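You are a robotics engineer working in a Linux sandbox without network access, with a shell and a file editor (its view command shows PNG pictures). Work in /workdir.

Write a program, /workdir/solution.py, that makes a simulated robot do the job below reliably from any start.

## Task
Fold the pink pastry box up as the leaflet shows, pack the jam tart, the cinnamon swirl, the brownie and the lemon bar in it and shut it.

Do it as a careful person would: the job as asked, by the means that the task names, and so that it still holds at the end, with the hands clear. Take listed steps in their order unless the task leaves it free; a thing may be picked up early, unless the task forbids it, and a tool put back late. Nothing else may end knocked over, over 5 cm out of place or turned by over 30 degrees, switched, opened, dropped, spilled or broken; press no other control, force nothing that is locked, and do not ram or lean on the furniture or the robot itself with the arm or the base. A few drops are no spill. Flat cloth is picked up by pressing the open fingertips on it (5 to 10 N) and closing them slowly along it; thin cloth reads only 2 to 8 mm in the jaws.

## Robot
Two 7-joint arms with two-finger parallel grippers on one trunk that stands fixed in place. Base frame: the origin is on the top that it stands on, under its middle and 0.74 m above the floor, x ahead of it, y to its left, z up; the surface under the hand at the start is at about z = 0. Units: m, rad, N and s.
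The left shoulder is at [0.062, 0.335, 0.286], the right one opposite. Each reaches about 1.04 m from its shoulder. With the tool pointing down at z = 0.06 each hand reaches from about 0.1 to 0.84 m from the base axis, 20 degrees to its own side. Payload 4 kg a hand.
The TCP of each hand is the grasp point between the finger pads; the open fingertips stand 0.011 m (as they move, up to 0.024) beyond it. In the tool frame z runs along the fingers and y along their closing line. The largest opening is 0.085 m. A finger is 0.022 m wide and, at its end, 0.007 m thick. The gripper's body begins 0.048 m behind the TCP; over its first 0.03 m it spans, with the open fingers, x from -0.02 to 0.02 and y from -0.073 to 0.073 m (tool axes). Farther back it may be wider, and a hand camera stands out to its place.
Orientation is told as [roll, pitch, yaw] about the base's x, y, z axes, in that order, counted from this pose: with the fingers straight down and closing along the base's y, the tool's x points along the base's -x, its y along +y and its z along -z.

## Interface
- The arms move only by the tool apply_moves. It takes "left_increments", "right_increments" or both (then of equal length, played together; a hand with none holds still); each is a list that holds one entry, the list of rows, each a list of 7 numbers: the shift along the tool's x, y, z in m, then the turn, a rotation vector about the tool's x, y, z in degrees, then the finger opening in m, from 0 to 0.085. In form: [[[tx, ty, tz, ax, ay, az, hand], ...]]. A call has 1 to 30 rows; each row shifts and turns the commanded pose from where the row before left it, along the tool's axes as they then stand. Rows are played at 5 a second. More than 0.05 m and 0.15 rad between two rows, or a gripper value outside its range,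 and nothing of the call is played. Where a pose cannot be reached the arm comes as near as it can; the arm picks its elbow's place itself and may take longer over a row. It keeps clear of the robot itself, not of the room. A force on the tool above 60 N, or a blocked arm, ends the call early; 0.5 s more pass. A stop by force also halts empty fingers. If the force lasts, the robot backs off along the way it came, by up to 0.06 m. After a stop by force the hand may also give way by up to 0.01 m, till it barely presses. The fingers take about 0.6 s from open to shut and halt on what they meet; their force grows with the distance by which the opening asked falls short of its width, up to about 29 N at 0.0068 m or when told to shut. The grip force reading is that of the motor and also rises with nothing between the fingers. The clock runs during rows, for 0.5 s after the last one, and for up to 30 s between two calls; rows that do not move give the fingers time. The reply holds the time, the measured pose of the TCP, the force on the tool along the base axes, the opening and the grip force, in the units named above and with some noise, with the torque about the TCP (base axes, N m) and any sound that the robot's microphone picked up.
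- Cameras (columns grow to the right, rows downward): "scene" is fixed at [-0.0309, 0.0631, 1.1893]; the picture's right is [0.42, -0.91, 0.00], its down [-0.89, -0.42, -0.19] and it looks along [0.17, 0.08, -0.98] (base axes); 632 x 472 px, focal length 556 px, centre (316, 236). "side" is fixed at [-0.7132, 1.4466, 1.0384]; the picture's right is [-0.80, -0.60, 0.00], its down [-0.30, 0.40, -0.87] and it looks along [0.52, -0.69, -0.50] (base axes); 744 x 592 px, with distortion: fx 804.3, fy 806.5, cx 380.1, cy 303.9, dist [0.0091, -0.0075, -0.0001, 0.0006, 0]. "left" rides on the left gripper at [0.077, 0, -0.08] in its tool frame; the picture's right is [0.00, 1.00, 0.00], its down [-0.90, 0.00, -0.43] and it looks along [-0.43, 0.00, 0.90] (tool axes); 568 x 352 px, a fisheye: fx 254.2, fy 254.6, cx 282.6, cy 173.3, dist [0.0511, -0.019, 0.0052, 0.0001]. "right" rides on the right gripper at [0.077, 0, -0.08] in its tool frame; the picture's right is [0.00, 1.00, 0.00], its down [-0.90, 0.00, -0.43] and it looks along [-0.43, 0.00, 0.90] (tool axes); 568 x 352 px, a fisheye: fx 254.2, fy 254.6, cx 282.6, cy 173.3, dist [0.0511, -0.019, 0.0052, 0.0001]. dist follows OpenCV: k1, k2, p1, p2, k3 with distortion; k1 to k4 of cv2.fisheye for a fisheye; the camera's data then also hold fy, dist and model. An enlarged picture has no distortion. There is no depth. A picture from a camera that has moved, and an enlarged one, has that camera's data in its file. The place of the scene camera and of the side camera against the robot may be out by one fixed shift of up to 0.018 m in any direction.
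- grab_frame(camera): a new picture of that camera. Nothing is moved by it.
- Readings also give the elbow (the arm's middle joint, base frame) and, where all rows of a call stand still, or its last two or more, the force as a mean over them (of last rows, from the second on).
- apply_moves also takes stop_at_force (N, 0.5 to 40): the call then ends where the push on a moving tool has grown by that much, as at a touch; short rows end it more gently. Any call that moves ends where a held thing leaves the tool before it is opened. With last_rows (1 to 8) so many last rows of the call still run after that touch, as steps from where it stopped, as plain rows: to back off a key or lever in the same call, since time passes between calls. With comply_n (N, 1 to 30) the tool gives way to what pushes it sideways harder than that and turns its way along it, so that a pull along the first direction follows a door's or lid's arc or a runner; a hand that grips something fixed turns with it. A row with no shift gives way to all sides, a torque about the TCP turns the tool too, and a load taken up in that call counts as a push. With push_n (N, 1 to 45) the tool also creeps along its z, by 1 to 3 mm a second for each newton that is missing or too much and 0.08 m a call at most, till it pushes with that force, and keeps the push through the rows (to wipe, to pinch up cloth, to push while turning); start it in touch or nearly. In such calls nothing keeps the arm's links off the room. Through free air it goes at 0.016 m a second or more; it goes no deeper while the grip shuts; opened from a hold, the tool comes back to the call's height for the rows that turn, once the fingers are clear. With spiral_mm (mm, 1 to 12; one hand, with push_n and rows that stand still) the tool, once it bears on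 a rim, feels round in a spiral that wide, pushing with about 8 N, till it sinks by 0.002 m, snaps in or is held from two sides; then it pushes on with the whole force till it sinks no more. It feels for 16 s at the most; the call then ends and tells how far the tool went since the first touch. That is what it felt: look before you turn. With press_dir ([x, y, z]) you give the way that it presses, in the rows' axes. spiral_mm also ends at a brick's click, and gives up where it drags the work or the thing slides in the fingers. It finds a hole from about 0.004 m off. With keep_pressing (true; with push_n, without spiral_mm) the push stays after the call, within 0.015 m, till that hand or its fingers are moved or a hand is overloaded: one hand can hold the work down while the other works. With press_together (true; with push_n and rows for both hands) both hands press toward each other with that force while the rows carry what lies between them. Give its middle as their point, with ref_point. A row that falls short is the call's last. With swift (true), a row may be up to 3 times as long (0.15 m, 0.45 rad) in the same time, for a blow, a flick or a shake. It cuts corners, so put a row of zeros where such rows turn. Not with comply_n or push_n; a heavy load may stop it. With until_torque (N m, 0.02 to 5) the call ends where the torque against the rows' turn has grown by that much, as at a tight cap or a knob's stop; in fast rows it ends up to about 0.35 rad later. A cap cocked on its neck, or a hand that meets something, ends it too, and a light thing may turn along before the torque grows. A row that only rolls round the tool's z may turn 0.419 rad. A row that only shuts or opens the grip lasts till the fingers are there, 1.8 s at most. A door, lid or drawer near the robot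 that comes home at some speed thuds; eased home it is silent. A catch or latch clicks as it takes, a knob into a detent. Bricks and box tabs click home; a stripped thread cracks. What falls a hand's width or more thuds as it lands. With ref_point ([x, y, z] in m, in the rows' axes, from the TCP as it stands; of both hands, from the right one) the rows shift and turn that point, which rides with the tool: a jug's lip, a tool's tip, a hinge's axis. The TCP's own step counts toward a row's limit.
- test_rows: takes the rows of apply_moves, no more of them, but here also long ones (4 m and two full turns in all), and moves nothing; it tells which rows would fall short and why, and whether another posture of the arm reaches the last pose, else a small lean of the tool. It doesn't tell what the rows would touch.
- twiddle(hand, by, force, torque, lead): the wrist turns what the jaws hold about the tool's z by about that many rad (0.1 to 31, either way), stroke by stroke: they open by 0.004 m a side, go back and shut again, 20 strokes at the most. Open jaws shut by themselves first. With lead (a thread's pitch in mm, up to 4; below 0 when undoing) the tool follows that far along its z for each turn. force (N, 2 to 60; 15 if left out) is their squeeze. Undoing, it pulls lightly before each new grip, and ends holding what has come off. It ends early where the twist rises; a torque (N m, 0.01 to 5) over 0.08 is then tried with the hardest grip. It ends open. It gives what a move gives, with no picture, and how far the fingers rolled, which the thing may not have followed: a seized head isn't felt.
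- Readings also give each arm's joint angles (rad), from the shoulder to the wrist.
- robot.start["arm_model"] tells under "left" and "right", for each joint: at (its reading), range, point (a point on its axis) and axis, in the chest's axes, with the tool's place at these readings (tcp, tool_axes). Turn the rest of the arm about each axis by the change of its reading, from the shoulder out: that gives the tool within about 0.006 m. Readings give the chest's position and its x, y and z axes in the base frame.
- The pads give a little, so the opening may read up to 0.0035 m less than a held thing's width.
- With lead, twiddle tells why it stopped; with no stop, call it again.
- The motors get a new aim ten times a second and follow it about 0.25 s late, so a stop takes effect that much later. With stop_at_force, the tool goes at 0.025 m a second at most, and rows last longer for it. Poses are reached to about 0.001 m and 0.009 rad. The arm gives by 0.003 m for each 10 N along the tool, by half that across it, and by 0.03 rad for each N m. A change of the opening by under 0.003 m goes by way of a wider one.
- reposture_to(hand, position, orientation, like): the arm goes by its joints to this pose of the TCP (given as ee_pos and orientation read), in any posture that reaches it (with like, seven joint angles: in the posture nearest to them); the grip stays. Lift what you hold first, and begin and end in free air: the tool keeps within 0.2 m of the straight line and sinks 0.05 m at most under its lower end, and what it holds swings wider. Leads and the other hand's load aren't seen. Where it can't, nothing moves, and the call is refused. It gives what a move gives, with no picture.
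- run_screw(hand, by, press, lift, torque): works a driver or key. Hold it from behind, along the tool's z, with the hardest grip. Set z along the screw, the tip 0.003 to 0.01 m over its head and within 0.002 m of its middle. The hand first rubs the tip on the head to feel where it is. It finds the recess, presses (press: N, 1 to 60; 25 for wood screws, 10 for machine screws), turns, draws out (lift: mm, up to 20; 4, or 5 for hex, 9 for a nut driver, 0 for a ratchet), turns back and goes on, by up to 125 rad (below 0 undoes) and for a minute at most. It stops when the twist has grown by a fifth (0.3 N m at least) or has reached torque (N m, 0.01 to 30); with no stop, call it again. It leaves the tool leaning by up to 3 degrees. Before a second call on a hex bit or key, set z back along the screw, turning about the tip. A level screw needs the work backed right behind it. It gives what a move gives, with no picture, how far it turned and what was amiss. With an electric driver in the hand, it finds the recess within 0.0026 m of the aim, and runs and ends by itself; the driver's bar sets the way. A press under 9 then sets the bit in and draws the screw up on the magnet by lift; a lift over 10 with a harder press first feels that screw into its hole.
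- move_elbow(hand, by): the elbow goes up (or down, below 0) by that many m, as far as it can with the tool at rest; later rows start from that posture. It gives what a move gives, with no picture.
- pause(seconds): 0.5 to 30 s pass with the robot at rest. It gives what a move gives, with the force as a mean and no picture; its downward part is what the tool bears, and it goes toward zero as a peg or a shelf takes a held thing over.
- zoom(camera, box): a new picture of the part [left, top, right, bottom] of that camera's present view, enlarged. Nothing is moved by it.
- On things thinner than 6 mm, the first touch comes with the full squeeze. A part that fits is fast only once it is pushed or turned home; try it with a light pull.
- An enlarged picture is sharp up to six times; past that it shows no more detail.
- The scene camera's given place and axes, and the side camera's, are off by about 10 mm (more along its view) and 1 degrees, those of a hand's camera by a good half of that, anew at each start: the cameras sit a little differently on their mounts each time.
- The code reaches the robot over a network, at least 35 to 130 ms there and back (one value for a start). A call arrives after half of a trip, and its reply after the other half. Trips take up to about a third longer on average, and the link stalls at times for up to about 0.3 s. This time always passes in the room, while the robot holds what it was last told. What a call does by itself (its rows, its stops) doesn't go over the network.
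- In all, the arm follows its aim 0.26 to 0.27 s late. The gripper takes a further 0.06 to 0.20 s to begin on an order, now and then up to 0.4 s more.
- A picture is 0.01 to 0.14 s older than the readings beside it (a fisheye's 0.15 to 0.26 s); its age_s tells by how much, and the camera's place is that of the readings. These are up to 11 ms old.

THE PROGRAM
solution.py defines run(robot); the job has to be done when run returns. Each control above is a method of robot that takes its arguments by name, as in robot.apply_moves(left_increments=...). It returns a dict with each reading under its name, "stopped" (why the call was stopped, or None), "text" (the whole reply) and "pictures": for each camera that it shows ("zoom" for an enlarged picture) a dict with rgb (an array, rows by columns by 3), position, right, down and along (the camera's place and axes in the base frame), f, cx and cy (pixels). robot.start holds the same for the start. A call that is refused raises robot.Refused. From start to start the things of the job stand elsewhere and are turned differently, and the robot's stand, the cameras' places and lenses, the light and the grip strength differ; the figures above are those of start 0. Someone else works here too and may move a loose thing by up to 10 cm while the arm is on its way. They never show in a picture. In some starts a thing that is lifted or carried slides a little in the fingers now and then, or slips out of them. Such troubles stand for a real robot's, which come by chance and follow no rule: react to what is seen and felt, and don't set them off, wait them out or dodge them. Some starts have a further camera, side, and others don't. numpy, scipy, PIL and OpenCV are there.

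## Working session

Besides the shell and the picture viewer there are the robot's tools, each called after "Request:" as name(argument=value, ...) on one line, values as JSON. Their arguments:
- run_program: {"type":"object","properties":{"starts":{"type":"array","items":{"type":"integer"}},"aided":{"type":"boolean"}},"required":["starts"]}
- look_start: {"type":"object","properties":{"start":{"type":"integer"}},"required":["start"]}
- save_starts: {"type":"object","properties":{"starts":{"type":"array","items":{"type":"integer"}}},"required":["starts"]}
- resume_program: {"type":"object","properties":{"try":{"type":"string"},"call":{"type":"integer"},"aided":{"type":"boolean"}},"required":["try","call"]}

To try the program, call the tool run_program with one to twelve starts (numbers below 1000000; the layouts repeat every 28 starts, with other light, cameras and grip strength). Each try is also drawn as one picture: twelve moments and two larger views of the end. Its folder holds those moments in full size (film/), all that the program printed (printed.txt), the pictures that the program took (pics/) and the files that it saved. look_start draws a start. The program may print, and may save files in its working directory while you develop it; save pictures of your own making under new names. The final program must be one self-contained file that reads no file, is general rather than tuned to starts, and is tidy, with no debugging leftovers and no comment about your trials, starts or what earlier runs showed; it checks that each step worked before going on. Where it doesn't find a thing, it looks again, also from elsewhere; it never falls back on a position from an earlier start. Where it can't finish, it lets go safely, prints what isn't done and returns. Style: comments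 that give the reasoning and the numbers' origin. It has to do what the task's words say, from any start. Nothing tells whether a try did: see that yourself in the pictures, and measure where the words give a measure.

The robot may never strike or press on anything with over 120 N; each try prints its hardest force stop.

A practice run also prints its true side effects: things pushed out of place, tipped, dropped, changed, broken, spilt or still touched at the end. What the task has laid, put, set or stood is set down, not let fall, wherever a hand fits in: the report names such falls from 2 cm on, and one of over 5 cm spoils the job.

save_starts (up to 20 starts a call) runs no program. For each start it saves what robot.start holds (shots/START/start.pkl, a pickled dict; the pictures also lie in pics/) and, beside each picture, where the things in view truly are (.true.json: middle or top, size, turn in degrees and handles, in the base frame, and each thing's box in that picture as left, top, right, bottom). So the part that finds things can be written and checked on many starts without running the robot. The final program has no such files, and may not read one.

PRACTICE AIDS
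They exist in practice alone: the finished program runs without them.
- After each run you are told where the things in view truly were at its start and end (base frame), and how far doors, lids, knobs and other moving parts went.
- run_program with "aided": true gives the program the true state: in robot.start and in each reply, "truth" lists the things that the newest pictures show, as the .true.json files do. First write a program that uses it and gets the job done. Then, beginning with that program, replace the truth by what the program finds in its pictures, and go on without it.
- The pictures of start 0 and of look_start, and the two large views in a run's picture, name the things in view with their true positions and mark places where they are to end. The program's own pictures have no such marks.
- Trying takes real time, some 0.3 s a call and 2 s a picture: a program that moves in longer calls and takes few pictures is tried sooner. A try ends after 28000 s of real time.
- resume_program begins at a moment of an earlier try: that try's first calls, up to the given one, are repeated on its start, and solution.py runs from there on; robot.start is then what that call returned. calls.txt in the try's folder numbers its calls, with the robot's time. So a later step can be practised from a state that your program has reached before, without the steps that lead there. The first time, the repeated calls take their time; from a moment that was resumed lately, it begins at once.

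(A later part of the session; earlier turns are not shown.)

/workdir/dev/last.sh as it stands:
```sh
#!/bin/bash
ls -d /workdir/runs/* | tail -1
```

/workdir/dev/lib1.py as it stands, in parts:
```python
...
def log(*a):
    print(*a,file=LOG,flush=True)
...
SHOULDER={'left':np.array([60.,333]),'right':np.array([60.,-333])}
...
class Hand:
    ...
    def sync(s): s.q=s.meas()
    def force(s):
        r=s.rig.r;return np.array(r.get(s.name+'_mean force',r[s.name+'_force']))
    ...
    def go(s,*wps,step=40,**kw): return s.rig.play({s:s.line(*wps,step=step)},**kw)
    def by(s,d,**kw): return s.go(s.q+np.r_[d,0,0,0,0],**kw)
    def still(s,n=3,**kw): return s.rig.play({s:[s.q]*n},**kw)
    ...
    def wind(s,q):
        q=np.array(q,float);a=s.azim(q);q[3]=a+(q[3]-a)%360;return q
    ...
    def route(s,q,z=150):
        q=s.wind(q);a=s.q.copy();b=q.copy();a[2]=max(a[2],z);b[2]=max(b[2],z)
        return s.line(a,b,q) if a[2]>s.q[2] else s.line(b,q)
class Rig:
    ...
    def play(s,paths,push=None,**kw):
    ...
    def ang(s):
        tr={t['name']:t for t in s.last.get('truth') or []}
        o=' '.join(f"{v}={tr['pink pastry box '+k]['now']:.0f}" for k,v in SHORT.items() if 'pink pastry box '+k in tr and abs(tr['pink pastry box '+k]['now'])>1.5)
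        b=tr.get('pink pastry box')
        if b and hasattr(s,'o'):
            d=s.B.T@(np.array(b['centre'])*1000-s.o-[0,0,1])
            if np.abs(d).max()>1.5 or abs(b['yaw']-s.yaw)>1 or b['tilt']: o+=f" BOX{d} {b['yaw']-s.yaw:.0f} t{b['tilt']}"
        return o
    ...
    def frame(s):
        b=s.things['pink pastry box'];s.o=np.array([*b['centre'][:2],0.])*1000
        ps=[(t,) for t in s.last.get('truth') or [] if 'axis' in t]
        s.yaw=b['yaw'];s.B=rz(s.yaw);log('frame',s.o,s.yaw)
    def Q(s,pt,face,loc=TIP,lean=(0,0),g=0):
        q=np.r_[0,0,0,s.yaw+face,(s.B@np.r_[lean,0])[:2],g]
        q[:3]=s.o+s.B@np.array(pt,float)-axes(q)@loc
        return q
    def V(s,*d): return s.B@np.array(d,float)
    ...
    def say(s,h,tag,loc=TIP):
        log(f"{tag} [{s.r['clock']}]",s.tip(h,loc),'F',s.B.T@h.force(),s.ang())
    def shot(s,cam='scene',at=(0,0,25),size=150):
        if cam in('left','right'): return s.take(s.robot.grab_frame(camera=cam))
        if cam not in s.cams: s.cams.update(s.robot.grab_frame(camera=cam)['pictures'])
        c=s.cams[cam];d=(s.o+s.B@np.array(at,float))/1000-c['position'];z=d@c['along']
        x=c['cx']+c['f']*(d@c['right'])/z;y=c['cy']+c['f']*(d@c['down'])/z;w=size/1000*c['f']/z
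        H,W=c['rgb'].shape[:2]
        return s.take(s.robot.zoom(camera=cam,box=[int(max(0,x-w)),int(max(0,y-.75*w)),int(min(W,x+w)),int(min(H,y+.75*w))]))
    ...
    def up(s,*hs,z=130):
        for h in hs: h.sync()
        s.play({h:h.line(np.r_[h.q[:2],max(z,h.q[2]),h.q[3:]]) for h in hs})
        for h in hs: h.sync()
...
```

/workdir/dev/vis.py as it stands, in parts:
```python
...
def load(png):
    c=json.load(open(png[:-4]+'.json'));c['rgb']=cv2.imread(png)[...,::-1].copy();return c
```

```bash
cd /workdir; cat dev/lib1.py
```

```text
import numpy as np, json, time, cv2
from scipy.spatial.transform import Rotation as Rot
LOG=open('log.txt','w')
def log(*a):
    print(*a,file=LOG,flush=True)
np.set_printoptions(precision=1,suppress=True,linewidth=200)
R0=np.diag([-1.,1,-1])
def rot(v): return Rot.from_rotvec(np.radians(v)).as_matrix()
def rz(d): return rot([0,0,d])
def unit(d): return np.array([np.cos(np.radians(d)),np.sin(np.radians(d))])
SHOULDER={'left':np.array([60.,333]),'right':np.array([60.,-333])}
SHORT={'left side':'Ls','right side':'Rs','left front ear':'Lfe','right front ear':'Rfe','front wall':'F','wall top':'T','inner wall':'I','left back ear':'Lbe','right back ear':'Rbe','back wall':'B','lid':'Lid','left lid wing':'Lw','right lid wing':'Rw','lid flap':'Fl'}
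TIP=(0,0,24);LE=(-11,0,24)
def depth(g): return 24-57*(1-np.sqrt(1-(max(g/2-5,0)/57)**2))*0.93
# pose = [x,y,z (TCP, mm), yaw, lean_x, lean_y (deg), grip mm]
def axes(q): return rot([-q[5],q[4],0])@rz(q[3])@R0
class Hand:
    def __init__(s,rig,name):
        s.rig=rig;s.name=name
        r=rig.r;p=np.array(r[name+'_ee_pos'])*1000
        j=r[name+'_joint angles']
        s.q=np.r_[p,0,0,0,np.clip(r[name+'_gripper_width']*1000,0,85)]
        s.q[3]=s.azim(p)+180+np.degrees(j[6])*(1 if name=='right' else -1)
        s.q=s.meas()
    def azim(s,p):
        d=p[:2]-SHOULDER[s.name];return np.degrees(np.arctan2(d[1],d[0]))
    def meas(s):
        r=s.rig.r;R=Rot.from_euler('xyz',r[s.name+'_orientation']).as_matrix()
        up=R[:,2];h=np.hypot(up[0],up[1]);lean=up[:2]/max(h,1e-9)*np.degrees(np.arctan2(h,up[2]))
        Y=rot([-lean[1],lean[0],0]).T@R;yaw=np.degrees(np.arctan2(Y[1,0],Y[0,0]))
        return np.r_[np.array(r[s.name+'_ee_pos'])*1000,s.q[3]+(yaw-s.q[3]+180)%360-180,lean,s.q[6]]
    def sync(s): s.q=s.meas()
    def force(s):
        r=s.rig.r;return np.array(r.get(s.name+'_mean force',r[s.name+'_force']))
    def line(s,*wps,step=40,astep=8):
        out=[];a=s.q
        for b in wps:
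            b=np.array(b,float);d=b-a
            n=int(max(1,np.ceil(np.linalg.norm(d[:3])/step),np.ceil(np.linalg.norm(d[3:6])/astep)))
            out+=[a+d*k/n for k in range(1,n+1)];a=b
        return out
    def go(s,*wps,step=40,**kw): return s.rig.play({s:s.line(*wps,step=step)},**kw)
    def by(s,d,**kw): return s.go(s.q+np.r_[d,0,0,0,0],**kw)
    def still(s,n=3,**kw): return s.rig.play({s:[s.q]*n},**kw)
    def grip(s,g):
        q=s.q.copy();q[6]=g;return s.rig.play({s:[q]})
    def wind(s,q):
        q=np.array(q,float);a=s.azim(q);q[3]=a+(q[3]-a)%360;return q
    def near(s,q):
        q=np.array(q,float);q[3]=s.q[3]+(q[3]-s.q[3]+180)%360-180;return q
    def route(s,q,z=150):
        q=s.wind(q);a=s.q.copy();b=q.copy();a[2]=max(a[2],z);b[2]=max(b[2],z)
        return s.line(a,b,q) if a[2]>s.q[2] else s.line(b,q)
class Rig:
    def __init__(s,robot):
        s.robot=robot;s.things={};s.cams=dict(robot.start.get('pictures',{}))
        s.take(robot.start)
        if not hasattr(s,'r'): s.take(robot.pause(seconds=0.5))
        s.L=Hand(s,'left');s.R=Hand(s,'right');s.n=0
    def take(s,r):
        if 'left_ee_pos' in r: s.r=r
        for t in r.get('truth') or []: s.things[t['name']]=t
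        s.last=r
        for k in r:
            if 'sound' in k or 'hear' in k: log('   SOUND',k,r[k])
        for l in r.get('text','').split('\n'):
            k=l.split(':')[0]
            if l and (k not in r or ' ' in k) and not any(w in l for w in('joint angles','chest','mean force','still pressing','joints allow','changed by as much','f, cx and cy')): log('   TXT',l[:300])
        return r
    def play(s,paths,push=None,**kw):
        n=max(len(p) for p in paths.values())
        if push is not None:
            (h,)=paths;d=np.array(push,float);f=np.linalg.norm(d);d/=f
            kw.update(push_n=float(f),press_dir=(axes(h.q).T@d).tolist())
        for i in range(0,n,30):
            args={}
            for h,path in paths.items():
                path=list(path)+[path[-1]]*(n-len(path));rows=[]
                for q in path[i:i+30]:
                    R=axes(h.q)
                    rows.append([*(R.T@(q[:3]-h.q[:3])/1000).tolist(),*np.degrees(Rot.from_matrix(R.T@axes(q)).as_rotvec()).tolist(),float(q[6])/1000]);h.q=np.array(q)
                args[h.name+'_increments']=[rows]
            s.take(s.robot.apply_moves(**args,**kw))
            if s.r['stopped'] or 'out of reach' in s.r['text']:
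                for h in paths: h.sync()
                return False
        if push is not None:
            h.q[:3]+=d*((h.meas()-h.q)[:3]@d+f*(0.15+0.2*abs(d@axes(h.q)[:,2])))
        return True
    def ang(s):
        tr={t['name']:t for t in s.last.get('truth') or []}
        o=' '.join(f"{v}={tr['pink pastry box '+k]['now']:.0f}" for k,v in SHORT.items() if 'pink pastry box '+k in tr and abs(tr['pink pastry box '+k]['now'])>1.5)
        b=tr.get('pink pastry box')
        if b and hasattr(s,'o'):
            d=s.B.T@(np.array(b['centre'])*1000-s.o-[0,0,1])
            if np.abs(d).max()>1.5 or abs(b['yaw']-s.yaw)>1 or b['tilt']: o+=f" BOX{d} {b['yaw']-s.yaw:.0f} t{b['tilt']}"
        return o
    def a(s,k):
        for n,v in SHORT.items():
            if v==k: return s.things.get('pink pastry box '+n,{}).get('now')
    def frame(s):
        b=s.things['pink pastry box'];s.o=np.array([*b['centre'][:2],0.])*1000
        ps=[(t,) for t in s.last.get('truth') or [] if 'axis' in t]
        s.yaw=b['yaw'];s.B=rz(s.yaw);log('frame',s.o,s.yaw)
    def Q(s,pt,face,loc=TIP,lean=(0,0),g=0):
        q=np.r_[0,0,0,s.yaw+face,(s.B@np.r_[lean,0])[:2],g]
        q[:3]=s.o+s.B@np.array(pt,float)-axes(q)@loc
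        return q
    def V(s,*d): return s.B@np.array(d,float)
    def tip(s,h,loc=TIP):
        q=h.meas();return s.B.T@(q[:3]+axes(q)@loc-s.o)
    def say(s,h,tag,loc=TIP):
        log(f"{tag} [{s.r['clock']}]",s.tip(h,loc),'F',s.B.T@h.force(),s.ang())
    def shot(s,cam='scene',at=(0,0,25),size=150):
        if cam in('left','right'): return s.take(s.robot.grab_frame(camera=cam))
        if cam not in s.cams: s.cams.update(s.robot.grab_frame(camera=cam)['pictures'])
        c=s.cams[cam];d=(s.o+s.B@np.array(at,float))/1000-c['position'];z=d@c['along']
        x=c['cx']+c['f']*(d@c['right'])/z;y=c['cy']+c['f']*(d@c['down'])/z;w=size/1000*c['f']/z
        H,W=c['rgb'].shape[:2]
        return s.take(s.robot.zoom(camera=cam,box=[int(max(0,x-w)),int(max(0,y-.75*w)),int(min(W,x+w)),int(min(H,y+.75*w))]))
    def hold(s,h,f=15):
        h.by([0,0,-20],step=2,stop_at_force=3)
        h.still(5,push=[0,0,-f],keep_pressing=True)
    def up(s,*hs,z=130):
        for h in hs: h.sync()
        s.play({h:h.line(np.r_[h.q[:2],max(z,h.q[2]),h.q[3:]]) for h in hs})
        for h in hs: h.sync()
    def lift_edge(s,h,out,rad,f=5,stages=(0,15,35,55)):
        # h stands just outside the edge; out: box-frame direction (deg) from hinge to edge
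        o=s.V(*unit(out),0);z=np.array([0,0,1.])
        for k in range(3):
            h.by([0,0,-10],step=2,stop_at_force=3)
            if s.tip(h,LE)[2]<1: break
            log('false stop',s.tip(h,LE),h.force(),s.r['text'][:0])
        h.by(-o*20,step=1.5,stop_at_force=5);s.say(h,'edge',LE)
        h.still(3,push=-o*f)
        for a,b in zip(stages,stages[1:]):
            A=np.radians(np.linspace(a,b,int(np.ceil(np.radians(b-a)*rad/1.6))+1));m=0 if a==0 else A.mean()
            pts=[h.q+np.r_[rad*(o*(np.cos(t)-np.cos(A[0]))+z*(np.sin(t)-np.sin(A[0]))),0,0,0,0] for t in A[1:]]
            s.play({h:pts},push=-f*(o*np.cos(m)+z*np.sin(m)));s.say(h,'  arc',LE)
def carry(r,h,sg,x,y,yaw,v=0,face=None):
    a=np.radians(r.a('Rs' if sg>0 else 'Ls') or 85)
    u=sg*(81+35*np.cos(a))
    q=r.Q((u,v,40),face if face is not None else 90,(0,0,0),g=40)
    q=h.wind(q);b=q.copy();b[2]=110;h.rig.play({h:h.route(b)});h.sync();h.q[6]=40
    h.go(q);q[:2]=r.Q((sg*81.5,v,40),0,(0,0,0))[:2];q[6]=0
    h.go(q);h.grip(0);r.say(h,'grip',(0,0,0));log(r.r[h.name+'_gripper_width'])
    o0=r.o.copy();d=yaw-r.yaw;p=q[:3]-o0;path=[]
    n=int(max(np.linalg.norm([x-o0[0],y-o0[1]])/15,abs(d)/4,3))
    for t in np.linspace(0,1,n+1)[1:]:
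        o=o0+t*(np.array([x,y,0])-o0);w=q.copy();w[:3]=o+rz(d*t)@p;w[3]+=d*t;path.append(w)
    r.play({h:path});r.say(h,'moved',(0,0,0));h.grip(40);r.up(h);r.frame()

def ear(r,sg,fb,W,top=145,dwell=10,rad=38,z=12,lean=12):
    hinge=np.array([sg*81,fb*64.5])
    def P(a,off=0):
        a=np.radians(a);d=np.array([-sg*np.sin(a),fb*np.cos(a)]);n=np.array([-sg*np.cos(a),-fb*np.sin(a)])
        p=hinge+d*rad-n*(1+off)
        return r.Q((*p,z),np.degrees(np.arctan2(n[1],n[0])),LE,lean=-n*lean)
    mid=W.wind(P(top/2))[3]
    def U(q):
        q[3]=mid+(q[3]-mid+180)%360-180;return q
    a=U(P(0,22));b=a.copy();b[2]=max(110,W.q[2])
    W.go(np.r_[W.q[:2],b[2],W.q[3:]],b);W.sync();W.go(a)
    for a0,a1 in((0,60),(60,110),(110,top)):
        r.play({W:[U(P(t)) for t in np.linspace(a0,a1,8)]});r.say(W,'ear',LE)
    r.take(r.robot.pause(seconds=dwell));r.say(W,'dwell',LE)
    r.play({W:[U(P(t)) for t in np.linspace(top,55,13)]});r.say(W,'rel',LE)
    r.up(W)
def flap(r,H,W,hinge,out,rad,hold,top=145,dwell=10,hlean=0,hold2=None,lift=True):
    o=unit(out);f=out+180;hinge=np.array(hinge,float)
    T=lambda d,z:r.Q((*(hinge+o*d),z),f,LE)
    park(r,W);r.play({H:H.route(r.Q((*hold,50),out,lean=-o*hlean))});H.sync();H.go(H.near(r.Q((*hold,8),out,lean=-o*hlean)),step=15);r.hold(H)
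    r.play({W:W.route(T(rad+7,40))});W.sync();W.go(W.near(T(rad+7,5)))
    N=lambda d,z:W.near(T(d,z))
    if lift:
        r.lift_edge(W,out,rad)
        W.sync();W.go(N(rad+6,rad*.85),step=15);W.sync();W.go(N(rad+6,5),step=15);r.say(W,'rel',LE)
    if hold2 is not None:
        r.up(H,z=45);H.go(H.near(r.Q((*hold2,8),out,lean=-o*hlean)));r.hold(H)
    R=rad*.72;pts=[N(rad*.87,5),N(R*.9,R*.45)]+[N(R*np.cos(t)+np.sin(t),R*np.sin(t)-np.cos(t)+.85) for t in np.radians(np.linspace(50,top,9))]
    W.go(*pts,step=8);r.say(W,'fold',LE)
    r.take(r.robot.pause(seconds=dwell))
    W.go(N(-R*.6,R*.9),N(20,R),step=15);r.say(W,'rel',LE)
    r.up(H,W)
def carry2(r,h,x,y,yaw,u=0,face=0):
    q=h.wind(r.Q((u,-64.5,45),face,(0,0,0),g=40));b=q.copy();b[2]=110;r.play({h:h.route(b)});h.sync();h.q[6]=40
    h.go(q);h.grip(0);r.say(h,'grip',(0,0,0));log(r.r[h.name+'_gripper_width'])
    q=h.q.copy();o0=r.o.copy();d=yaw-r.yaw;p=q[:3]-o0;path=[]
    n=int(max(np.linalg.norm([x-o0[0],y-o0[1]])/15,abs(d)/4,3))
    for t in np.linspace(0,1,n+1)[1:]:
        o=o0+t*(np.array([x,y,0])-o0);w=q.copy();w[:3]=o+rz(d*t)@p;w[3]+=d*t;path.append(w)
    r.play({h:path});h.grip(40);r.up(h);r.frame()

def park(r,h):
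    r.play({h:h.route(np.r_[330,-300 if h is r.R else 300,330,90 if h is r.R else -90,0,0,0],z=200)})
```

```bash
cd /workdir; for f in e4 e5 e6 e7 e8 e9 e12 e13 e17 e18 s1; do echo "#### $f"; cat dev/$f.py; done; cat dev/mk.sh dev/show.sh dev/mont.py dev/vis.py
```

```text
#### e4
LE=(-11,0,24)
def run(robot):
    r=Rig(robot);r.frame()
    L,Rr='left','right'
    OL=r.O(0,0);OR=r.O(180,0)
    r.play({L:r.line(L,[(r.T((-65,30,120),OL),OL,0),(r.T((-65,30,15),OL),OL,0)]),Rr:r.line(Rr,[(r.T((142,20,150),OR,LE),OR,0),(r.T((142,20,8),OR,LE),OR,0)])},tag='ready')
    r.hold(L)
    def still(n=3,**kw):
        p,R=r.cmd[Rr];r.play({Rr:[(p,R,r.g[Rr])]*n},**kw)
    for var in 'AB':
        log('---',var)
        r.go(Rr,r.T((141,20,5),OR,LE),OR)
        r.down(Rr)
        r.rel(Rr,(-15,0,0),step=0.001,stop_at_force=5);r.q(Rr,'edge',LE)
        still(4,push_n=5,press_dir=[-1,0,0]);r.q(Rr,'push',LE)
        A=np.radians(np.arange(0,46,5))
        for a,b in zip(A,A[1:]):
            r.rel(Rr,(54*(np.cos(b)-np.cos(a)),0,54*(np.sin(b)-np.sin(a))),step=0.0015,push_n=5,press_dir=[-np.cos(b),0,np.sin(b)] if var=='A' else [-1,0,0]);r.q(Rr,'up',LE)
        r.sync(Rr)
        if (r.a('Rs') or 0)>30: break
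        r.rel(Rr,(25,0,2))
    r.rel(Rr,(22,0,0));r.q(Rr,'rel',LE)
    r.go(Rr,r.T((139,20,2),OR,LE))
    r.go(Rr,r.T((131,20,2),OR,LE));r.q(Rr,'in',LE)
    r.go(Rr,r.T((122,20,20),OR,LE),step=0.004);r.q(Rr,'in',LE)
    for u in (110,96,82,70,58,48):
        r.go(Rr,r.T((u,20,28),OR,LE),step=0.006)
        r.take(robot.pause(seconds=1));r.q(Rr,'fold',LE)
        r.go(Rr,r.T((min(u+45,130),20,28),OR,LE),step=0.008);r.q(Rr,'   rel',LE)
    r.take(robot.pause(seconds=10));r.q(Rr,'10s',LE)
    r.take(robot.pause(seconds=30));r.q(Rr,'30s',LE)
#### e5
def side(r,sg,H,W,dwell):
    f=180 if sg>0 else 0
    r.play({H:H.route(r.Q((-sg*55,15,8),f+180)),W:W.route(r.Q((sg*142,0,5),f,LE))})
    r.hold(H)
    r.lift_edge(W,f+180,54)
    T=lambda u,z:W.near(r.Q((sg*u,0,z),f,LE))
    W.sync();W.go(T(140,45),T(140,8),step=15);r.say(W,'rel',LE)
    W.go(T(128,8),T(112,24),T(80,28),T(45,26),step=8);r.say(W,'fold',LE)
    if dwell: r.take(r.robot.pause(seconds=dwell))
    W.go(T(110,28),step=15);r.say(W,'rel',LE)
    r.up(H,W)
def run(robot):
    r=Rig(robot);r.frame();L,R=r.L,r.R
    r.play({L:L.route(r.Q((0,0,6),90))});L.by([0,0,-20],step=2,stop_at_force=3)
    for k in range(3):
        d=np.array([295,30,0])-r.o
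        if np.linalg.norm(d)<8: break
        L.by(d*1.3,step=10,push=[0,0,-8]);r.frame()
    r.up(L);L.go(L.q+[0,200,0,0,0,0,0])
    side(r,1,L,R,10)
    side(r,-1,R,L,0)
    r.shot('scene');r.shot('side')
    # look at the right gripper with the left camera
    L.go(L.wind([300,200,250,-90,0,0,85]))
    R.go(R.wind([330,-20,80,180,0,0,0]));r.shot('left');r.take(robot.zoom(camera='left',box=[180,130,390,330]))
    R.go(R.wind([330,-100,200,180,0,0,0]))
#### e6
def ear(r,sg,fb,W,top=145,dwell=10,rad=38,z=12):
    # sg: +1 right; fb: -1 front, +1 back
    hinge=np.array([sg*81,fb*64.5])
    def P(a,off=0):
        a=np.radians(a);d=np.array([-sg*np.sin(a),fb*np.cos(a)]);n=np.array([-sg*np.cos(a),-fb*np.sin(a)])
        p=hinge+d*rad-n*(1+off)
        return r.Q((*p,z),np.degrees(np.arctan2(n[1],n[0])),LE)
    mid=W.wind(P(top/2))[3]
    def U(q):
        q[3]=mid+(q[3]-mid+180)%360-180;return q
    a=U(P(0,22));b=a.copy();b[2]=max(110,W.q[2])
    W.go(np.r_[W.q[:2],b[2],W.q[3:]],b,a)
    for a0,a1 in((0,60),(60,110),(110,top)):
        r.play({W:[U(P(t)) for t in np.linspace(a0,a1,8)]});r.say(W,'ear',LE)
    r.take(r.robot.pause(seconds=dwell));r.say(W,'dwell',LE)
    r.play({W:[U(P(t)) for t in np.linspace(top,55,13)]});r.say(W,'rel',LE)
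    r.up(W)
def run(robot):
    r=Rig(robot);r.frame();L,R=r.L,r.R
    log(r.ang(),L.q,R.q)
    sg=-1;H=R;W=L;f=0
    r.hold(H) if H.q[2]<40 else (H.go(H.near(r.Q((55,15,8),180))),r.hold(H))
    T=lambda u,z:W.near(r.Q((sg*u,0,z),f,LE))
    W.go(T(115,26));W.go(T(80,28),T(54,26),step=8);r.say(W,'fold',LE)
    r.take(r.robot.pause(seconds=20))
    W.go(T(110,28),step=15);r.say(W,'rel',LE)
    r.up(H,W)
    r.play({L:L.route(r.Q((-35,50,8),-45)),R:R.route(r.Q((120,-100,100),180))});r.hold(L)
    ear(r,1,-1,R,145,10)
    r.up(L)
    r.play({R:R.route(r.Q((35,50,8),225)),L:L.route(r.Q((-120,-100,100),0))});r.hold(R)
    ear(r,-1,-1,L,155,10)
    r.up(R)
    r.play({R:R.route(r.Q((200,50,150),180)),L:L.route(r.Q((-200,-50,150),0))})
    r.shot('scene');r.shot('side')
#### e7
def run(robot):
    r=Rig(robot);r.frame();L,R=r.L,r.R
    log(r.ang(),L.q,R.q)
    carry(r,L,-1,320,110,-105)
    H,W=L,R
    r.play({H:H.route(r.Q((0,48,8),-90,lean=(0,12)))});r.play({W:W.route(r.Q((0,-188,5),90,LE))})
    r.hold(H)
    r.lift_edge(W,-90,55)
    T=lambda v,z:W.near(r.Q((0,v,z),90,LE))
    W.sync();W.go(T(-186,45),step=15);W.sync();W.go(T(-186,5),step=15);r.say(W,'rel',LE)
    for v,z in[(-170,6),(-155,30),(-135,52),(-110,66),(-85,74),(-60,78),(-45,75)]:
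        W.go(T(v,z),step=8);r.say(W,'up',LE)
    r.take(robot.pause(seconds=10));r.shot('side')
    W.go(T(-80,78),T(-125,78),step=12);r.say(W,'rel',LE)
    r.up(W)
    r.shot('side')
#### e8
def run(robot):
    r=Rig(robot);r.frame();L,R=r.L,r.R
    log(r.ang(),L.q,R.q)
    H,W=L,R
    H.still(3,push=[0,0,-15],keep_pressing=True)
    def S(vi,vo,z):
        g=vi-vo;return W.wind(r.Q((0,(vi+vo)/2,z),180,(0,0,depth(g)),g=g))
    q=S(-135,-195,110);W.go(q);W.sync();W.go(S(-135,-195,65))
    for p in [(-92,-152,76),(-52,-112,77),(-36,-100,68),(-34,-98,52),(-34,-98,44),(-34,-70,44),(-36,-69,28),(-42,-69,16),(-54,-69,14),(-60,-68,14),(-64,-64,14)]:
        W.go(S(*p),step=6,stop_at_force=25);r.say(W,f'{p}',(0,0,depth(W.q[6])));log(r.r['right_gripper_width'],r.r['right_gripper_force'])
    r.shot('side')
    W.grip(40);r.say(W,'open');r.up(W);r.up(H)
    r.play({R:R.route(r.Q((200,0,150),180)),L:L.route(r.Q((-150,120,150),-90))})
    r.shot('side');r.shot('scene');r.say(W,'end')
#### e9
def run(robot):
    r=Rig(robot);r.frame();L,R=r.L,r.R
    log(r.ang(),L.q,R.q)
    r.up(L);park(r,L)
    r.play({R:R.route(r.Q((35,-38,8),90))});r.hold(R)
    r.play({L:L.route(r.Q((-130,100,110),0))})
    ear(r,-1,1,L,148,10,z=25,lean=0);r.up(R);park(r,R)
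    flap(r,L,R,(77.6,200),0,45.4,(-55,200),150);park(r,L)
    flap(r,R,L,(-77.6,200),180,45.4,(52,150),150);park(r,R)
    flap(r,R,L,(0,248),90,46,(0,135),165,hlean=14)
    park(r,L);park(r,R)
    r.shot('side',(0,100,25),220);r.shot('scene',(0,100,25),220);r.say(R,'end')
#### e12
def run(robot):
    r=Rig(robot);r.frame();L,R=r.L,r.R
    log(r.ang(),L.q,R.q)
    r.up(L,R);R.go(R.q+[0,-150,50,0,0,0,0]);park(r,R);park(r,L)
    H,W=L,R
    r.play({H:H.route(r.Q((-25,165,25),50))});H.sync();H.go(H.near(r.Q((-25,165,8),50)));r.hold(H)
    T=lambda v,z:W.near(r.Q((20,v,z),-90,LE))
    r.play({W:W.route(T(301,20))});W.sync();W.go(T(301,5));r.lift_edge(W,90,46)
    W.sync();W.go(T(300,39),step=15);W.sync();W.go(T(300,5),step=15);r.say(W,'rel',LE)
    W.go(T(288,5),T(275,15),T(250,22),step=8);r.say(W,'up',LE);r.take(robot.pause(seconds=3));W.go(T(295,22));r.say(W,'rel',LE);r.up(W,H)
    r.play({H:H.route(r.Q((-20,-32,25),70))});H.sync();H.go(H.near(r.Q((-20,-32,8),70)));r.hold(H)
    G=lambda v,z,g:W.wind(r.Q((0,v,z),180,(0,0,0),g=g))
    W.go(G(260,110,60));W.sync();W.go(G(260,24,60));W.go(G(256,30,40),G(249,42,12),step=3);W.go(G(248.5,44,0));W.grip(0);r.say(W,'pinch',(0,0,0));log(r.r['right_gripper_width'])
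    o=r.V(0,1,0);z=np.array([0,0,1.]);rad=181
    def arc(a,b,f):
        A=np.radians(np.linspace(a,b,7))
        pts=[W.q+np.r_[rad*(o*(np.cos(t)-np.cos(A[0]))+z*(np.sin(t)-np.sin(A[0]))),0,0,0,0] for t in A[1:]];m=A.mean()
        r.play({W:pts},push=f*(o*np.cos(m)+z*np.sin(m)));r.say(W,'  arc',(0,0,0))
    for a in range(0,90,15): arc(a,a+15,3)
    r.take(robot.pause(seconds=3));r.shot('side',(0,50,70),200)
    for a in range(90,0,-15): arc(a,a-15,3)
    W.sync();W.grip(40);r.say(W,'open',(0,0,0));r.up(W);r.say(W,'up');r.up(H);r.say(W,'up');park(r,R);park(r,L)
    r.shot('side',(0,50,70),200);r.shot('scene',(0,50,70),200);r.say(R,'end')
#### e13
def run(robot):
    r=Rig(robot);r.frame();L,R=r.L,r.R
    log(r.ang(),L.q,R.q);r.up(L,R);park(r,R)
    r.frame();flap(r,R,L,(-77.6,200),180,45.4,(52,170),152,6);park(r,L)
    r.frame();flap(r,L,R,(0,248),90,46,(0,140),178,8,hlean=14,lift=False)
    r.say(R,'flap');r.frame()
    H,W=L,R
    r.play({H:H.route(r.Q((-20,-32,25),70))});H.sync();H.go(H.near(r.Q((-20,-32,8),70)));r.hold(H)
    T=lambda v,z,l=0:W.near(r.Q((0,v,z),-90,LE,lean=(0,l)))
    r.play({W:W.route(T(254,70))});W.sync();W.go(T(254,8));W.go(T(243,8),step=3);r.say(W,'in',LE)
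    for B,Ld,s,l in[(16,10,30,0),(20,18,27,0),(28,24,24,0),(40,28,22,0),(55,28,24,5),(70,22,35,10),(82,15,55,15)]:
        e=np.array([67,0])+unit(B)*54+unit(B+Ld)*127-unit(90-l)*s
        W.go(T(*e,l),step=8);r.say(W,f'{B} {Ld}',LE)
    W.go(T(62,80,18),step=8);r.say(W,'end',LE)
    r.take(robot.pause(seconds=6));r.shot('side',(0,50,70),200)
    W.go(T(120,90,15),T(170,95,5),T(220,105),step=15);r.say(W,'rel',LE)
    r.up(H,W,z=220);park(r,L);park(r,R)
    r.shot('side',(0,50,70),200);r.shot('scene',(0,50,70),200);r.say(R,'end')
#### e17
def run(robot):
    r=Rig(robot);r.frame();L,R=r.L,r.R
    log(r.ang(),L.q,R.q)
    R.go(R.wind([400,-520,250,90,0,0,0]));W=L
    for n,w,(u,v,a) in(('brownie',40,(-43,-12,75)),('lemon bar',34,(15,-15,75)),('cinnamon swirl',50,(-25,34,10)),('jam tart',51,(34,29,133))):
        t=r.things[n];c=np.array(t['centre'])*1000
        dst=W.wind(r.Q((u,v,10.5),a+90,(0,0,depth(w)),g=w-4))
        if not 60<(dst[3]-W.azim(dst))%360<300: dst=W.wind(r.Q((u,v,10.5),a-90,(0,0,depth(w)),g=w-4))
        q=W.wind([c[0],c[1],16.8+depth(w),68+90 if w>45 else t['yaw'],0,0,w+22])
        if not 60<(q[3]-W.azim(q))%360<300: q[3]+=180;q=W.wind(q)
        b=q.copy();b[2]=75;r.play({W:W.route(b,z=160)});W.sync();W.go(q,step=15)
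        W.grip(w-4);W.still(3);log(n,r.r['left_gripper_width'],r.r['left_gripper_force'])
        b=W.q.copy();b[2]=110;W.go(b)
        b=dst.copy();b[2]=110;W.go(b);b[2]=dst[2]+30;W.go(b);W.sync();W.q[6]=w-4
        b[2]=dst[2]+3;W.go(b,step=10);b[2]=dst[2]-2;W.go(b,step=2,stop_at_force=2)
        W.grip(w+5);r.up(W,z=110)
        t=r.things[n];log(r.B.T@(np.array(t['centre'])*1000-r.o),t['yaw']-r.yaw,t['tilt'])
    r.frame();carry2(r,L,270,20,-130,face=0)
    H,W=R,L
    L.go(L.wind([400,150,230,170,0,0,0]))
    log('SHUT',r.r['clock'])
    shut(r,H,W)
def shut(r,H,W):
    robot=r.robot
    P=lambda v,z,l=-12:H.near(r.Q((0,v,z),90,LE,lean=(0,l)))
    r.play({H:H.route(P(-62,75))});H.sync();H.go(P(-62,62));r.hold(H,12);r.say(H,'H',LE)
    T=lambda v,z,l=0:W.near(r.Q((0,v,z),-90,LE,lean=(0,l)))
    A=lambda L,rad:T(*(np.array([67,55.5])+unit(90+L)*rad+unit(L)*.85),14)
    r.play({W:W.route(T(268,120,10),z=180)});W.sync();W.go(T(268,12,12));W.go(T(244,12,15),step=5);r.say(W,'in',LE)
    for B,Ld,s,l in[(16,4,38,15),(24,6,32,15),(35,8,26,15),(48,10,22,15),(62,10,24,15),(76,10,30,15),(88,10,37,14)]:
        e=np.array([67,0])+unit(B)*54+unit(B+Ld)*127-unit(90-l)*s
        W.go(T(*e,l),step=8);r.say(W,f'{B} {Ld}',LE)
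    if r.a('B')<75: return
    for L in(15,30,38): W.go(A(L,90),step=4);r.say(W,f'{L}',LE)
    H.sync();H.go(P(-64,62),P(-105,66));r.say(W,'H off',LE)
    for L,rad in((45,90),(52,85),(58,70),(62,50)): W.go(A(L,rad),step=4);r.say(W,f'{L}',LE)
    H.sync()
    for v,z in((-85,66),(-75,62),(-65,59),(-57,58)): H.go(P(v,z),step=3);r.say(H,'push',LE)
    for L in(66,70,74,78,82): W.go(A(L,50),step=2);r.say(W,f'{L}',LE)
    H.go(P(-75,62),P(-120,90));r.say(W,'H off',LE)
    W.go(A(86,60),step=3);W.go(A(95,60),step=2,stop_at_force=8);r.say(W,'shut',LE)
    r.take(robot.pause(seconds=4));r.up(W,z=160);r.say(W,'up');r.take(robot.pause(seconds=8));r.say(W,'up')
    W.go(W.q+[0,120,100,0,0,0,0]);H.go(H.q+[0,-200,100,0,0,0,0])
    r.shot('side',(0,0,50),150);r.shot('scene',(0,0,50),150)
#### e18
def run(robot):
    r=Rig(robot);r.frame();L,R=r.L,r.R
    log(r.ang(),L.q,R.q)
    shut(r,L,R)
def shut(r,H,W):
    robot=r.robot
    P=lambda v,z,l=-12:H.near(r.Q((0,v,z),90,LE,lean=(0,l)))
    r.play({H:H.route(P(-62,75))});H.sync();H.go(P(-62,62));r.hold(H,12);r.say(H,'H',LE)
    T=lambda v,z,l=0:W.near(r.Q((0,v,z),-90,LE,lean=(0,l)))
    A=lambda L,rad:T(*(np.array([67,55.5])+unit(90+L)*rad+unit(L)*.85),14)
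    r.play({W:W.route(T(268,120,10),z=180)});W.sync();W.go(T(268,12,12));W.go(T(244,12,15),step=5);r.say(W,'in',LE)
    for B,Ld,s,l in[(16,4,38,15),(24,6,32,15),(35,8,26,15),(48,10,22,15),(62,10,24,15),(76,10,30,15),(88,10,37,14)]:
        e=np.array([67,0])+unit(B)*54+unit(B+Ld)*127-unit(90-l)*s
        W.go(T(*e,l),step=8);r.say(W,f'{B} {Ld}',LE)
    if r.a('B')<75: return
    for L in(15,30,38): W.go(A(L,90),step=4);r.say(W,f'{L}',LE)
    H.sync();H.go(P(-64,62),P(-105,66));r.say(W,'H off',LE)
    for L,rad in((45,90),(52,85),(58,70),(62,50)): W.go(A(L,rad),step=4);r.say(W,f'{L}',LE)
    H.sync()
    for v,z in((-85,66),(-75,62),(-65,59),(-57,58)): H.go(P(v,z),step=3);r.say(H,'push',LE)
    for L in(66,70,74,78,82): W.go(A(L,50),step=2);r.say(W,f'{L}',LE)
    H.go(P(-75,62),P(-120,90));r.say(W,'H off',LE)
    W.go(A(86,60),step=3);W.go(A(95,60),step=2,stop_at_force=8);r.say(W,'shut',LE)
    r.take(robot.pause(seconds=4));r.up(W,z=160);r.say(W,'up');r.take(robot.pause(seconds=8));r.say(W,'up')
    W.go(W.q+[0,120,100,0,0,0,0]);H.go(H.q+[0,-200,100,0,0,0,0])
    r.shot('side',(0,0,50),150);r.shot('scene',(0,0,50),150)
#### s1
import pickle
def run(robot):
    t0=time.time()
    r=Rig(robot);L,R=r.L,r.R;out=[]
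    def view(h,*q):
        h.go(h.wind([*q,0,0,0]),step=50)
        rec={k:v for k,v in r.r.items() if k not in('pictures','text','truth')}
        r.shot(h.name);out.append((h.name,h.q.copy(),rec,r.last['pictures'][h.name],r.last.get('truth')))
        log(h.name,h.q,h.meas(),np.degrees(rec[h.name+'_joint angles']),np.array(rec[h.name+'_elbow'])*1000,r.r['clock'],time.time()-t0)
    for h in(R,L):
        if h.q[2]<300: h.by([0,0,300-h.q[2]])
    R.go(R.wind([280,-330,380,70,0,0,0]),step=50)
    view(L,260,110,380,10)
    view(R,280,-330,380,70)
    view(R,400,-230,380,180)
    view(R,280,-420,380,290)
    view(L,400,100,380,180)
    view(L,300,150,380,270)
    pickle.dump((out,r.things),open('data.pkl','wb'))
#!/bin/bash
cd /workdir; cat "$@" > solution.py; python3 -m py_compile solution.py
#!/bin/bash
cd /workdir; rm -f /tmp/v.png; d=$(dev/last.sh); cut -c1-220 $d/log.txt | sed "s/Ls=8[89] //; s/Rs=\(89\|90\) //; s/Lfe=90 //; s/Rfe=90 //; s/F=90 T=89 I=91 //"; tail -5 $d/printed.txt; ls $d/pics/*zoom.png >/dev/null 2>&1 && python3 dev/mont.py ${1:-3} ${2:-500} $d/pics/*zoom.png; tail -${3:-2} $d/calls.txt
import sys,cv2,numpy as np,glob,os
# usage: mont.py cols width files...
cols=int(sys.argv[1]);w=int(sys.argv[2]);fs=sys.argv[3:]
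ims=[]
for f in fs:
    im=cv2.imread(f);im=cv2.resize(im,(w,int(im.shape[0]*w/im.shape[1])),interpolation=cv2.INTER_AREA)
    cv2.putText(im,os.path.basename(f)[:-4],(3,16),0,0.55,(0,255,255),2);ims.append(im)
h=max(i.shape[0] for i in ims);rows=(len(ims)+cols-1)//cols
W=np.zeros((rows*h,cols*w,3),'u1')
for i,im in enumerate(ims): W[i//cols*h:i//cols*h+im.shape[0],i%cols*w:i%cols*w+w]=im
cv2.imwrite('/tmp/v.png',W)
import numpy as np, cv2, json, pickle, glob
def project(c,P):
    d=np.asarray(P,float)-np.asarray(c['position'])
    x=d@np.asarray(c['right']);y=d@np.asarray(c['down']);z=d@np.asarray(c['along'])
    k=c.get('dist')
    if c.get('model')=='fisheye':
        r=np.hypot(x,y)+1e-12;t=np.arctan2(r,z);t2=t*t
        s=t*(1+t2*(k[0]+t2*(k[1]+t2*(k[2]+t2*k[3]))))/r
        a,b=x*s,y*s; ok=t<1.1
    else:
        zz=np.maximum(z,1e-6);a,b=x/zz,y/zz;ok=z>0.01
        if k is not None:
            r2=a*a+b*b;g=1+r2*(k[0]+r2*(k[1]+r2*k[4]));ok&=r2<1.2
            a,b=a*g+2*k[2]*a*b+k[3]*(r2+2*a*a),b*g+k[2]*(r2+2*b*b)+2*k[3]*a*b
    return np.stack([c['cx']+c['f']*a,c['cy']+c.get('fy',c['f'])*b],-1),ok
def topdown(c,x0=-0.2,x1=0.8,y0=-0.9,y1=0.8,res=0.003,z=0.001):
    X,Y=np.meshgrid(np.arange(x1,x0,-res),np.arange(y1,y0,-res),indexing='ij')
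    uv,ok=project(c,np.stack([X,Y,np.full_like(X,z)],-1))
    im=cv2.remap(c['rgb'],uv[...,0].astype('f4')-.5,uv[...,1].astype('f4')-.5,cv2.INTER_LINEAR)
    im[~ok]=0
    return im
def load(png):
    c=json.load(open(png[:-4]+'.json'));c['rgb']=cv2.imread(png)[...,::-1].copy();return c
```

```bash
cd /workdir; python3 -c "
import json
t=json.load(open('shots/0/pics/000_scene.true.json')) if __import__('os').path.exists('shots/0/pics/000_scene.true.json') else None
print(t)
" | cut -c1-3000; ls shots/0 shots/0/pics; ls runs/031*; cat runs/031*/printed.txt | tail -20
```

```text
{'time_s': 0.0, 'things': [{'name': 'pink pastry box', 'centre': [0.113, 0.145, 0.001], 'size': [0.162, 0.134, 0.002], 'yaw': -83.0, 'tilt': 0, 'foot_top_z': [0.0, 0.002], 'box': [266, 230, 356, 311]}, {'name': 'jam tart', 'centre': [0.214, -0.149, 0.017], 'size': [0.051, 0.051, 0.018], 'yaw': -94.0, 'tilt': 0, 'foot_top_z': [0.008, 0.026], 'box': [444, 273, 468, 297]}, {'name': 'pink pastry box inside', 'top': [0.114, 0.145, 0.002], 'size': [0.136, 0.101], 'yaw': -83.0}, {'name': 'cinnamon swirl', 'centre': [0.212, -0.233, 0.017], 'size': [0.05, 0.05, 0.018], 'yaw': -54.0, 'tilt': 0, 'foot_top_z': [0.008, 0.027], 'box': [479, 291, 504, 315]}, {'name': 'brownie', 'centre': [0.308, -0.158, 0.017], 'size': [0.05, 0.04, 0.018], 'yaw': -86.0, 'tilt': 0, 'foot_top_z': [0.008, 0.026], 'box': [462, 236, 490, 261]}, {'name': 'lemon bar', 'centre': [0.303, -0.241, 0.017], 'size': [0.054, 0.034, 0.018], 'yaw': -174.0, 'tilt': 0, 'foot_top_z': [0.008, 0.026], 'box': [499, 252, 522, 281]}, {'name': 'pink pastry box lid flap', 'centre': [0.382, 0.177, 0.001], 'handles': [[0.398, 0.179, 0.001]], 'moves': 'turns', 'axis': [0.12, -0.99, 0.0], 'pivot': [0.36, 0.175, 0.001], 'now': -0.0, 'shut_open': [90.0, 0.0],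 'box': [316, 140, 378, 177]}, {'name': 'pink pastry box right lid wing', 'centre': [0.312, 0.07, 0.001], 'handles': [[0.327, 0.053, 0.001]], 'moves': 'turns', 'axis': [-0.99, -0.12, 0.0], 'pivot': [0.306, 0.09, 0.001], 'now': 0.0, 'shut_open': [90.0, 0.0], 'box': [363, 179, 396, 228]}, {'name': 'serving slate', 'centre': [0.259, -0.195, 0.004], 'size': [0.17, 0.19, 0.008], 'yaw': -94.0, 'tilt': 0, 'foot_top_z': [0.0, 0.008], 'box': [426, 221, 535, 334]}, {'name': 'pink pastry box lid', 'centre': [0.297, 0.167, 0.001], 'moves': 'turns', 'axis': [0.12, -0.99, 0.0], 'pivot': [0.234, 0.16, 0.001], 'now': -0.0, 'shut_open': [90.0, 0.0], 'box': [296, 157, 379, 229]}, {'name': 'pink pastry box right back ear', 'centre': [0.219, 0.049, 0.001], 'handles': [[0.241, 0.056, 0.001]], 'moves': 'turns', 'axis': [0.12, -0.99, 0.0], 'pivot': [0.19, 0.045, 0.001], 'now': 0.0, 'shut_open': [90.0, 0.0], 'box': [357, 230, 384, 261]}]}
shots/0:
pics
start.pkl

shots/0/pics:
000_left.json
000_left.png
000_left.true.json
000_right.json
000_right.png
000_right.true.json
000_scene.json
000_scene.png
000_scene.true.json
000_side.json
000_side.png
000_side.true.json
calls.txt
film
film.png
log.txt
pics
printed.txt
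solution.py
```

```bash
cd /workdir; python3 dev/mont.py 2 740 start0/pics/000_scene.png start0/pics/000_side.png start0/pics/000_left.png start0/pics/000_right.png; python3 - <<'E'
import json,glob
for s in range(28):
    th={}
    for f in glob.glob(f'/workdir/shots/{s}/pics/*.true.json'):
        for t in json.load(open(f))['things']: th[t['name']]=t
    b=th.get('pink pastry box');sl=th.get('serving slate');lf=[v for k,v in th.items() if 'leaflet' in k]
    f=lambda t:(round(t['centre'][0]*1000),round(t['centre'][1]*1000),t['yaw']) if t else None
    print(s,f(b),f(sl),[f(l) for l in lf],[k for k in th if not any(w in k for w in('pink','slate','leaflet','tart','swirl','brownie','lemon'))])
E
```

```text
0 (113, 145, -83.0) (259, -195, -94.0) [] []
1 (118, -160, 34.0) (216, -604, 172.0) [(506, 181, -87.0)] []
2 (302, -317, -97.0) (214, -646, -85.0) [(472, 173, -88.0)] []
3 (120, 170, -2.0) (318, -234, -134.0) [] []
4 (197, 54, -91.0) (275, -254, -68.0) [] []
5 (150, 88, -96.0) (271, -340, -82.0) [] []
6 (214, -8, -92.0) (290, -251, 130.0) [] []
7 (222, 170, -122.0) (323, -217, -105.0) [] []
8 (385, 121, -154.0) None [] []
9 (163, 117, -107.0) (178, -104, 82.0) [] []
10 (136, 159, -127.0) (130, -163, 88.0) [] []
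11 (246, 163, 44.0) (280, -211, 24.0) [] []
12 (195, 81, 40.0) (269, -279, 50.0) [] []
13 (289, 40, -66.0) None [] []
14 (289, 87, -66.0) (194, -168, 79.0) [] []
15 (195, 16, -108.0) (289, -244, 68.0) [] []
16 (190, -99, -123.0) (244, -562, -123.0) [(484, 184, -83.0)] []
17 (140, 27, -99.0) (334, -264, -135.0) [] []
18 (267, 128, -64.0) (148, -151, -167.0) [] []
19 (284, 4, -78.0) (337, -242, -75.0) [] []
20 (266, 205, -134.0) None [] []
21 (393, -261, 87.0) (179, -568, -149.0) [(425, 236, -73.0)] []
22 (167, 165, -108.0) None [] []
23 (216, 207, -114.0) (196, -122, 136.0) [] []
24 (306, -230, -84.0) (167, -574, 118.0) [(359, 295, -89.0)] []
25 (116, -166, 10.0) (234, -561, -42.0) [(498, 184, -96.0)] []
26 (168, 150, 47.0) (283, -225, 18.0) [(440, 361, -83.0)] []
27 (170, 166, -131.0) (57, -160, 82.0) [] []
```

View /tmp/v.png

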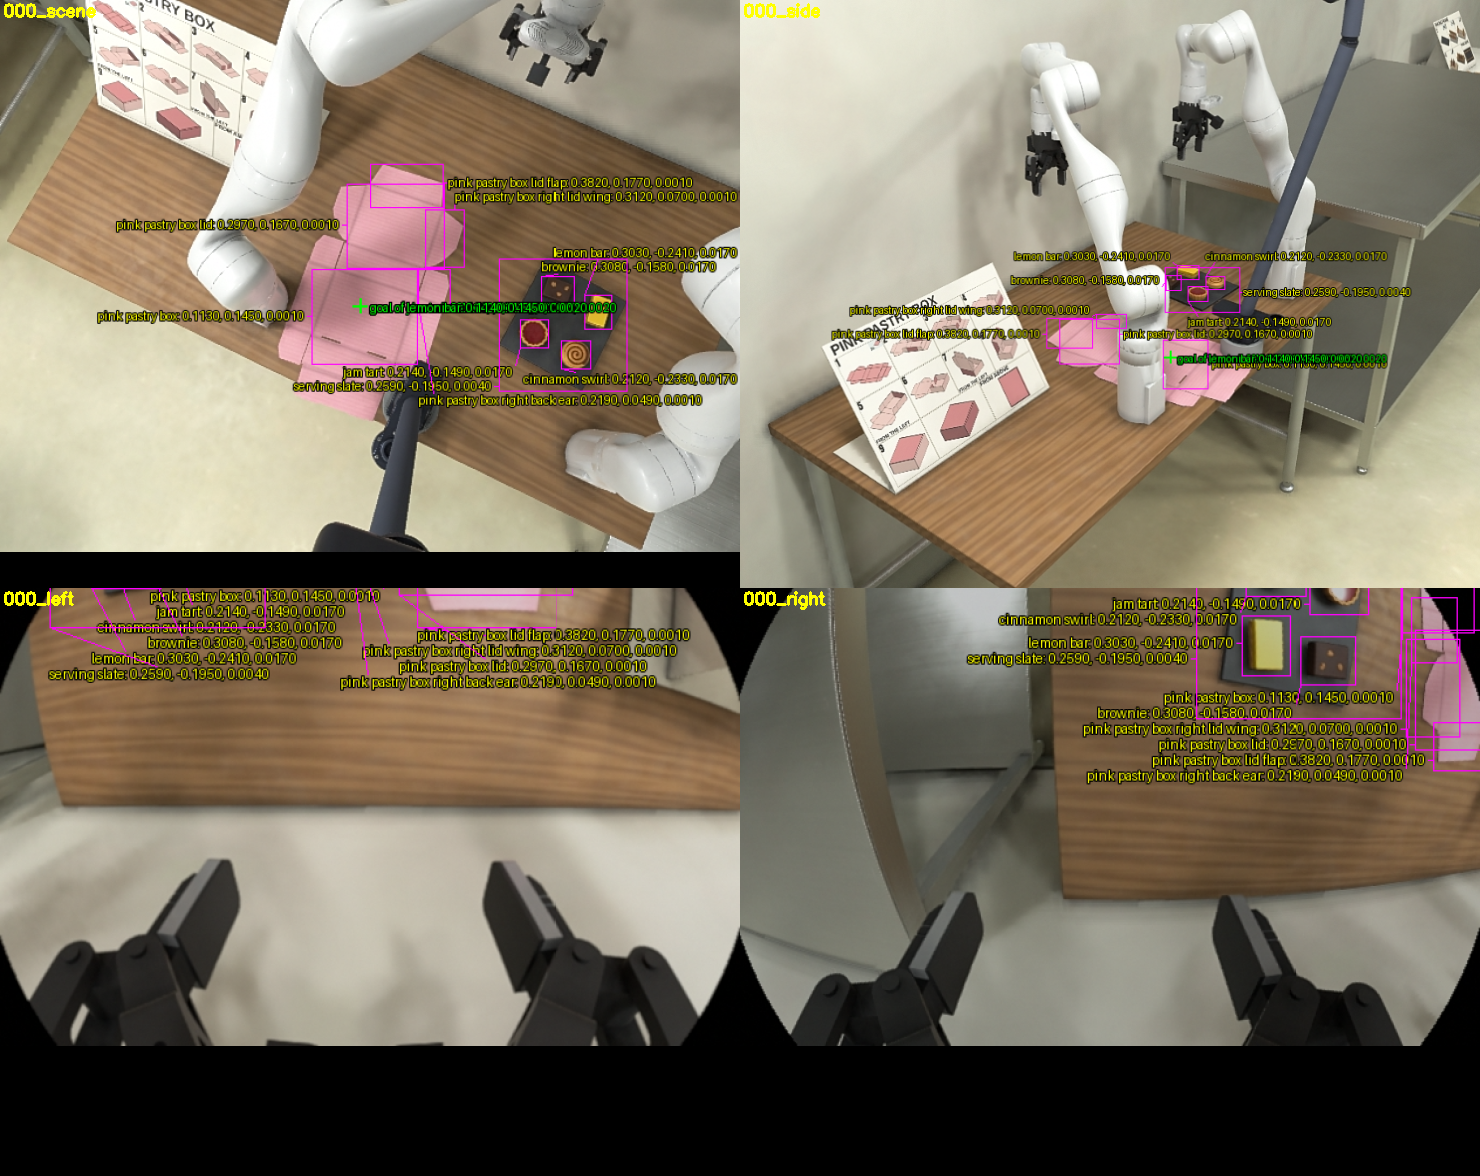

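```bash
cd /workdir; cat > dev/e19.py <<'E'
def run(robot):
    r=Rig(robot);L,R=r.L,r.R
    for h in(R,L):
        if h.q[2]<300: h.by([0,0,300-h.q[2]])
    R.go(R.wind([280,-330,380,90,0,0,0]),step=50);r.shot('right')
    L.go(L.wind([300,150,380,20,0,0,0]),step=50);r.shot('left')
    r.frame();sl=np.array(r.things['serving slate']['centre'])*1000;log(r.things['serving slate'])
    # a point on the centre line, far from the mast
    best=None
    for h in(L,R):
        for v in range(-20,200,20):
            p=r.o+r.V(0,v,0);d=np.linalg.norm(p[:2]-SHOULDER[h.name])
            c=abs(v-50)+3*max(0,380-d)+3*max(0,np.abs(d)-600)+3*max(0,200-p[0])
            if best is None or c<best[0]: best=(c,h,v)
    _,h,v=best;o=R if h is L else L
    o.go(o.wind([330,-380 if o is R else 380,380,90 if o is R else -90,0,0,0]),step=50)
    q=r.Q((0,v,6),180-r.yaw);log(h.name,v,q)
    r.play({h:h.route(q)});h.sync();h.by([0,0,-20],step=2,stop_at_force=3);r.say(h,'down')
    d=np.array([330,60 if sl[1]>-450 else -100,0])-r.o;d/=np.linalg.norm(d)
    if sl[1]>-450 and abs(r.yaw+90)<25: d=np.array([.5,.87,0]) if r.o[1]<50 else np.array([.95,.3,0])
    for f in(8,20,35,8):
        o0=r.o.copy();y0=r.yaw
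        h.still(2,push=[0,0,-f])
        h.by(d*30,step=5,push=[0,0,-f]);F=h.force();r.shot(h.name) if 'pink pastry box' not in [t['name'] for t in r.last['truth']] else 0
        r.frame()
        log(f,'moved',(r.o-o0)@d,r.o-o0,r.yaw-y0,'F',F,'slate',np.array(r.things['serving slate']['centre'])*1000-sl,r.ang())
    r.up(h)
E
dev/mk.sh dev/lib1.py dev/e19.py
```

```text
(no output)
```

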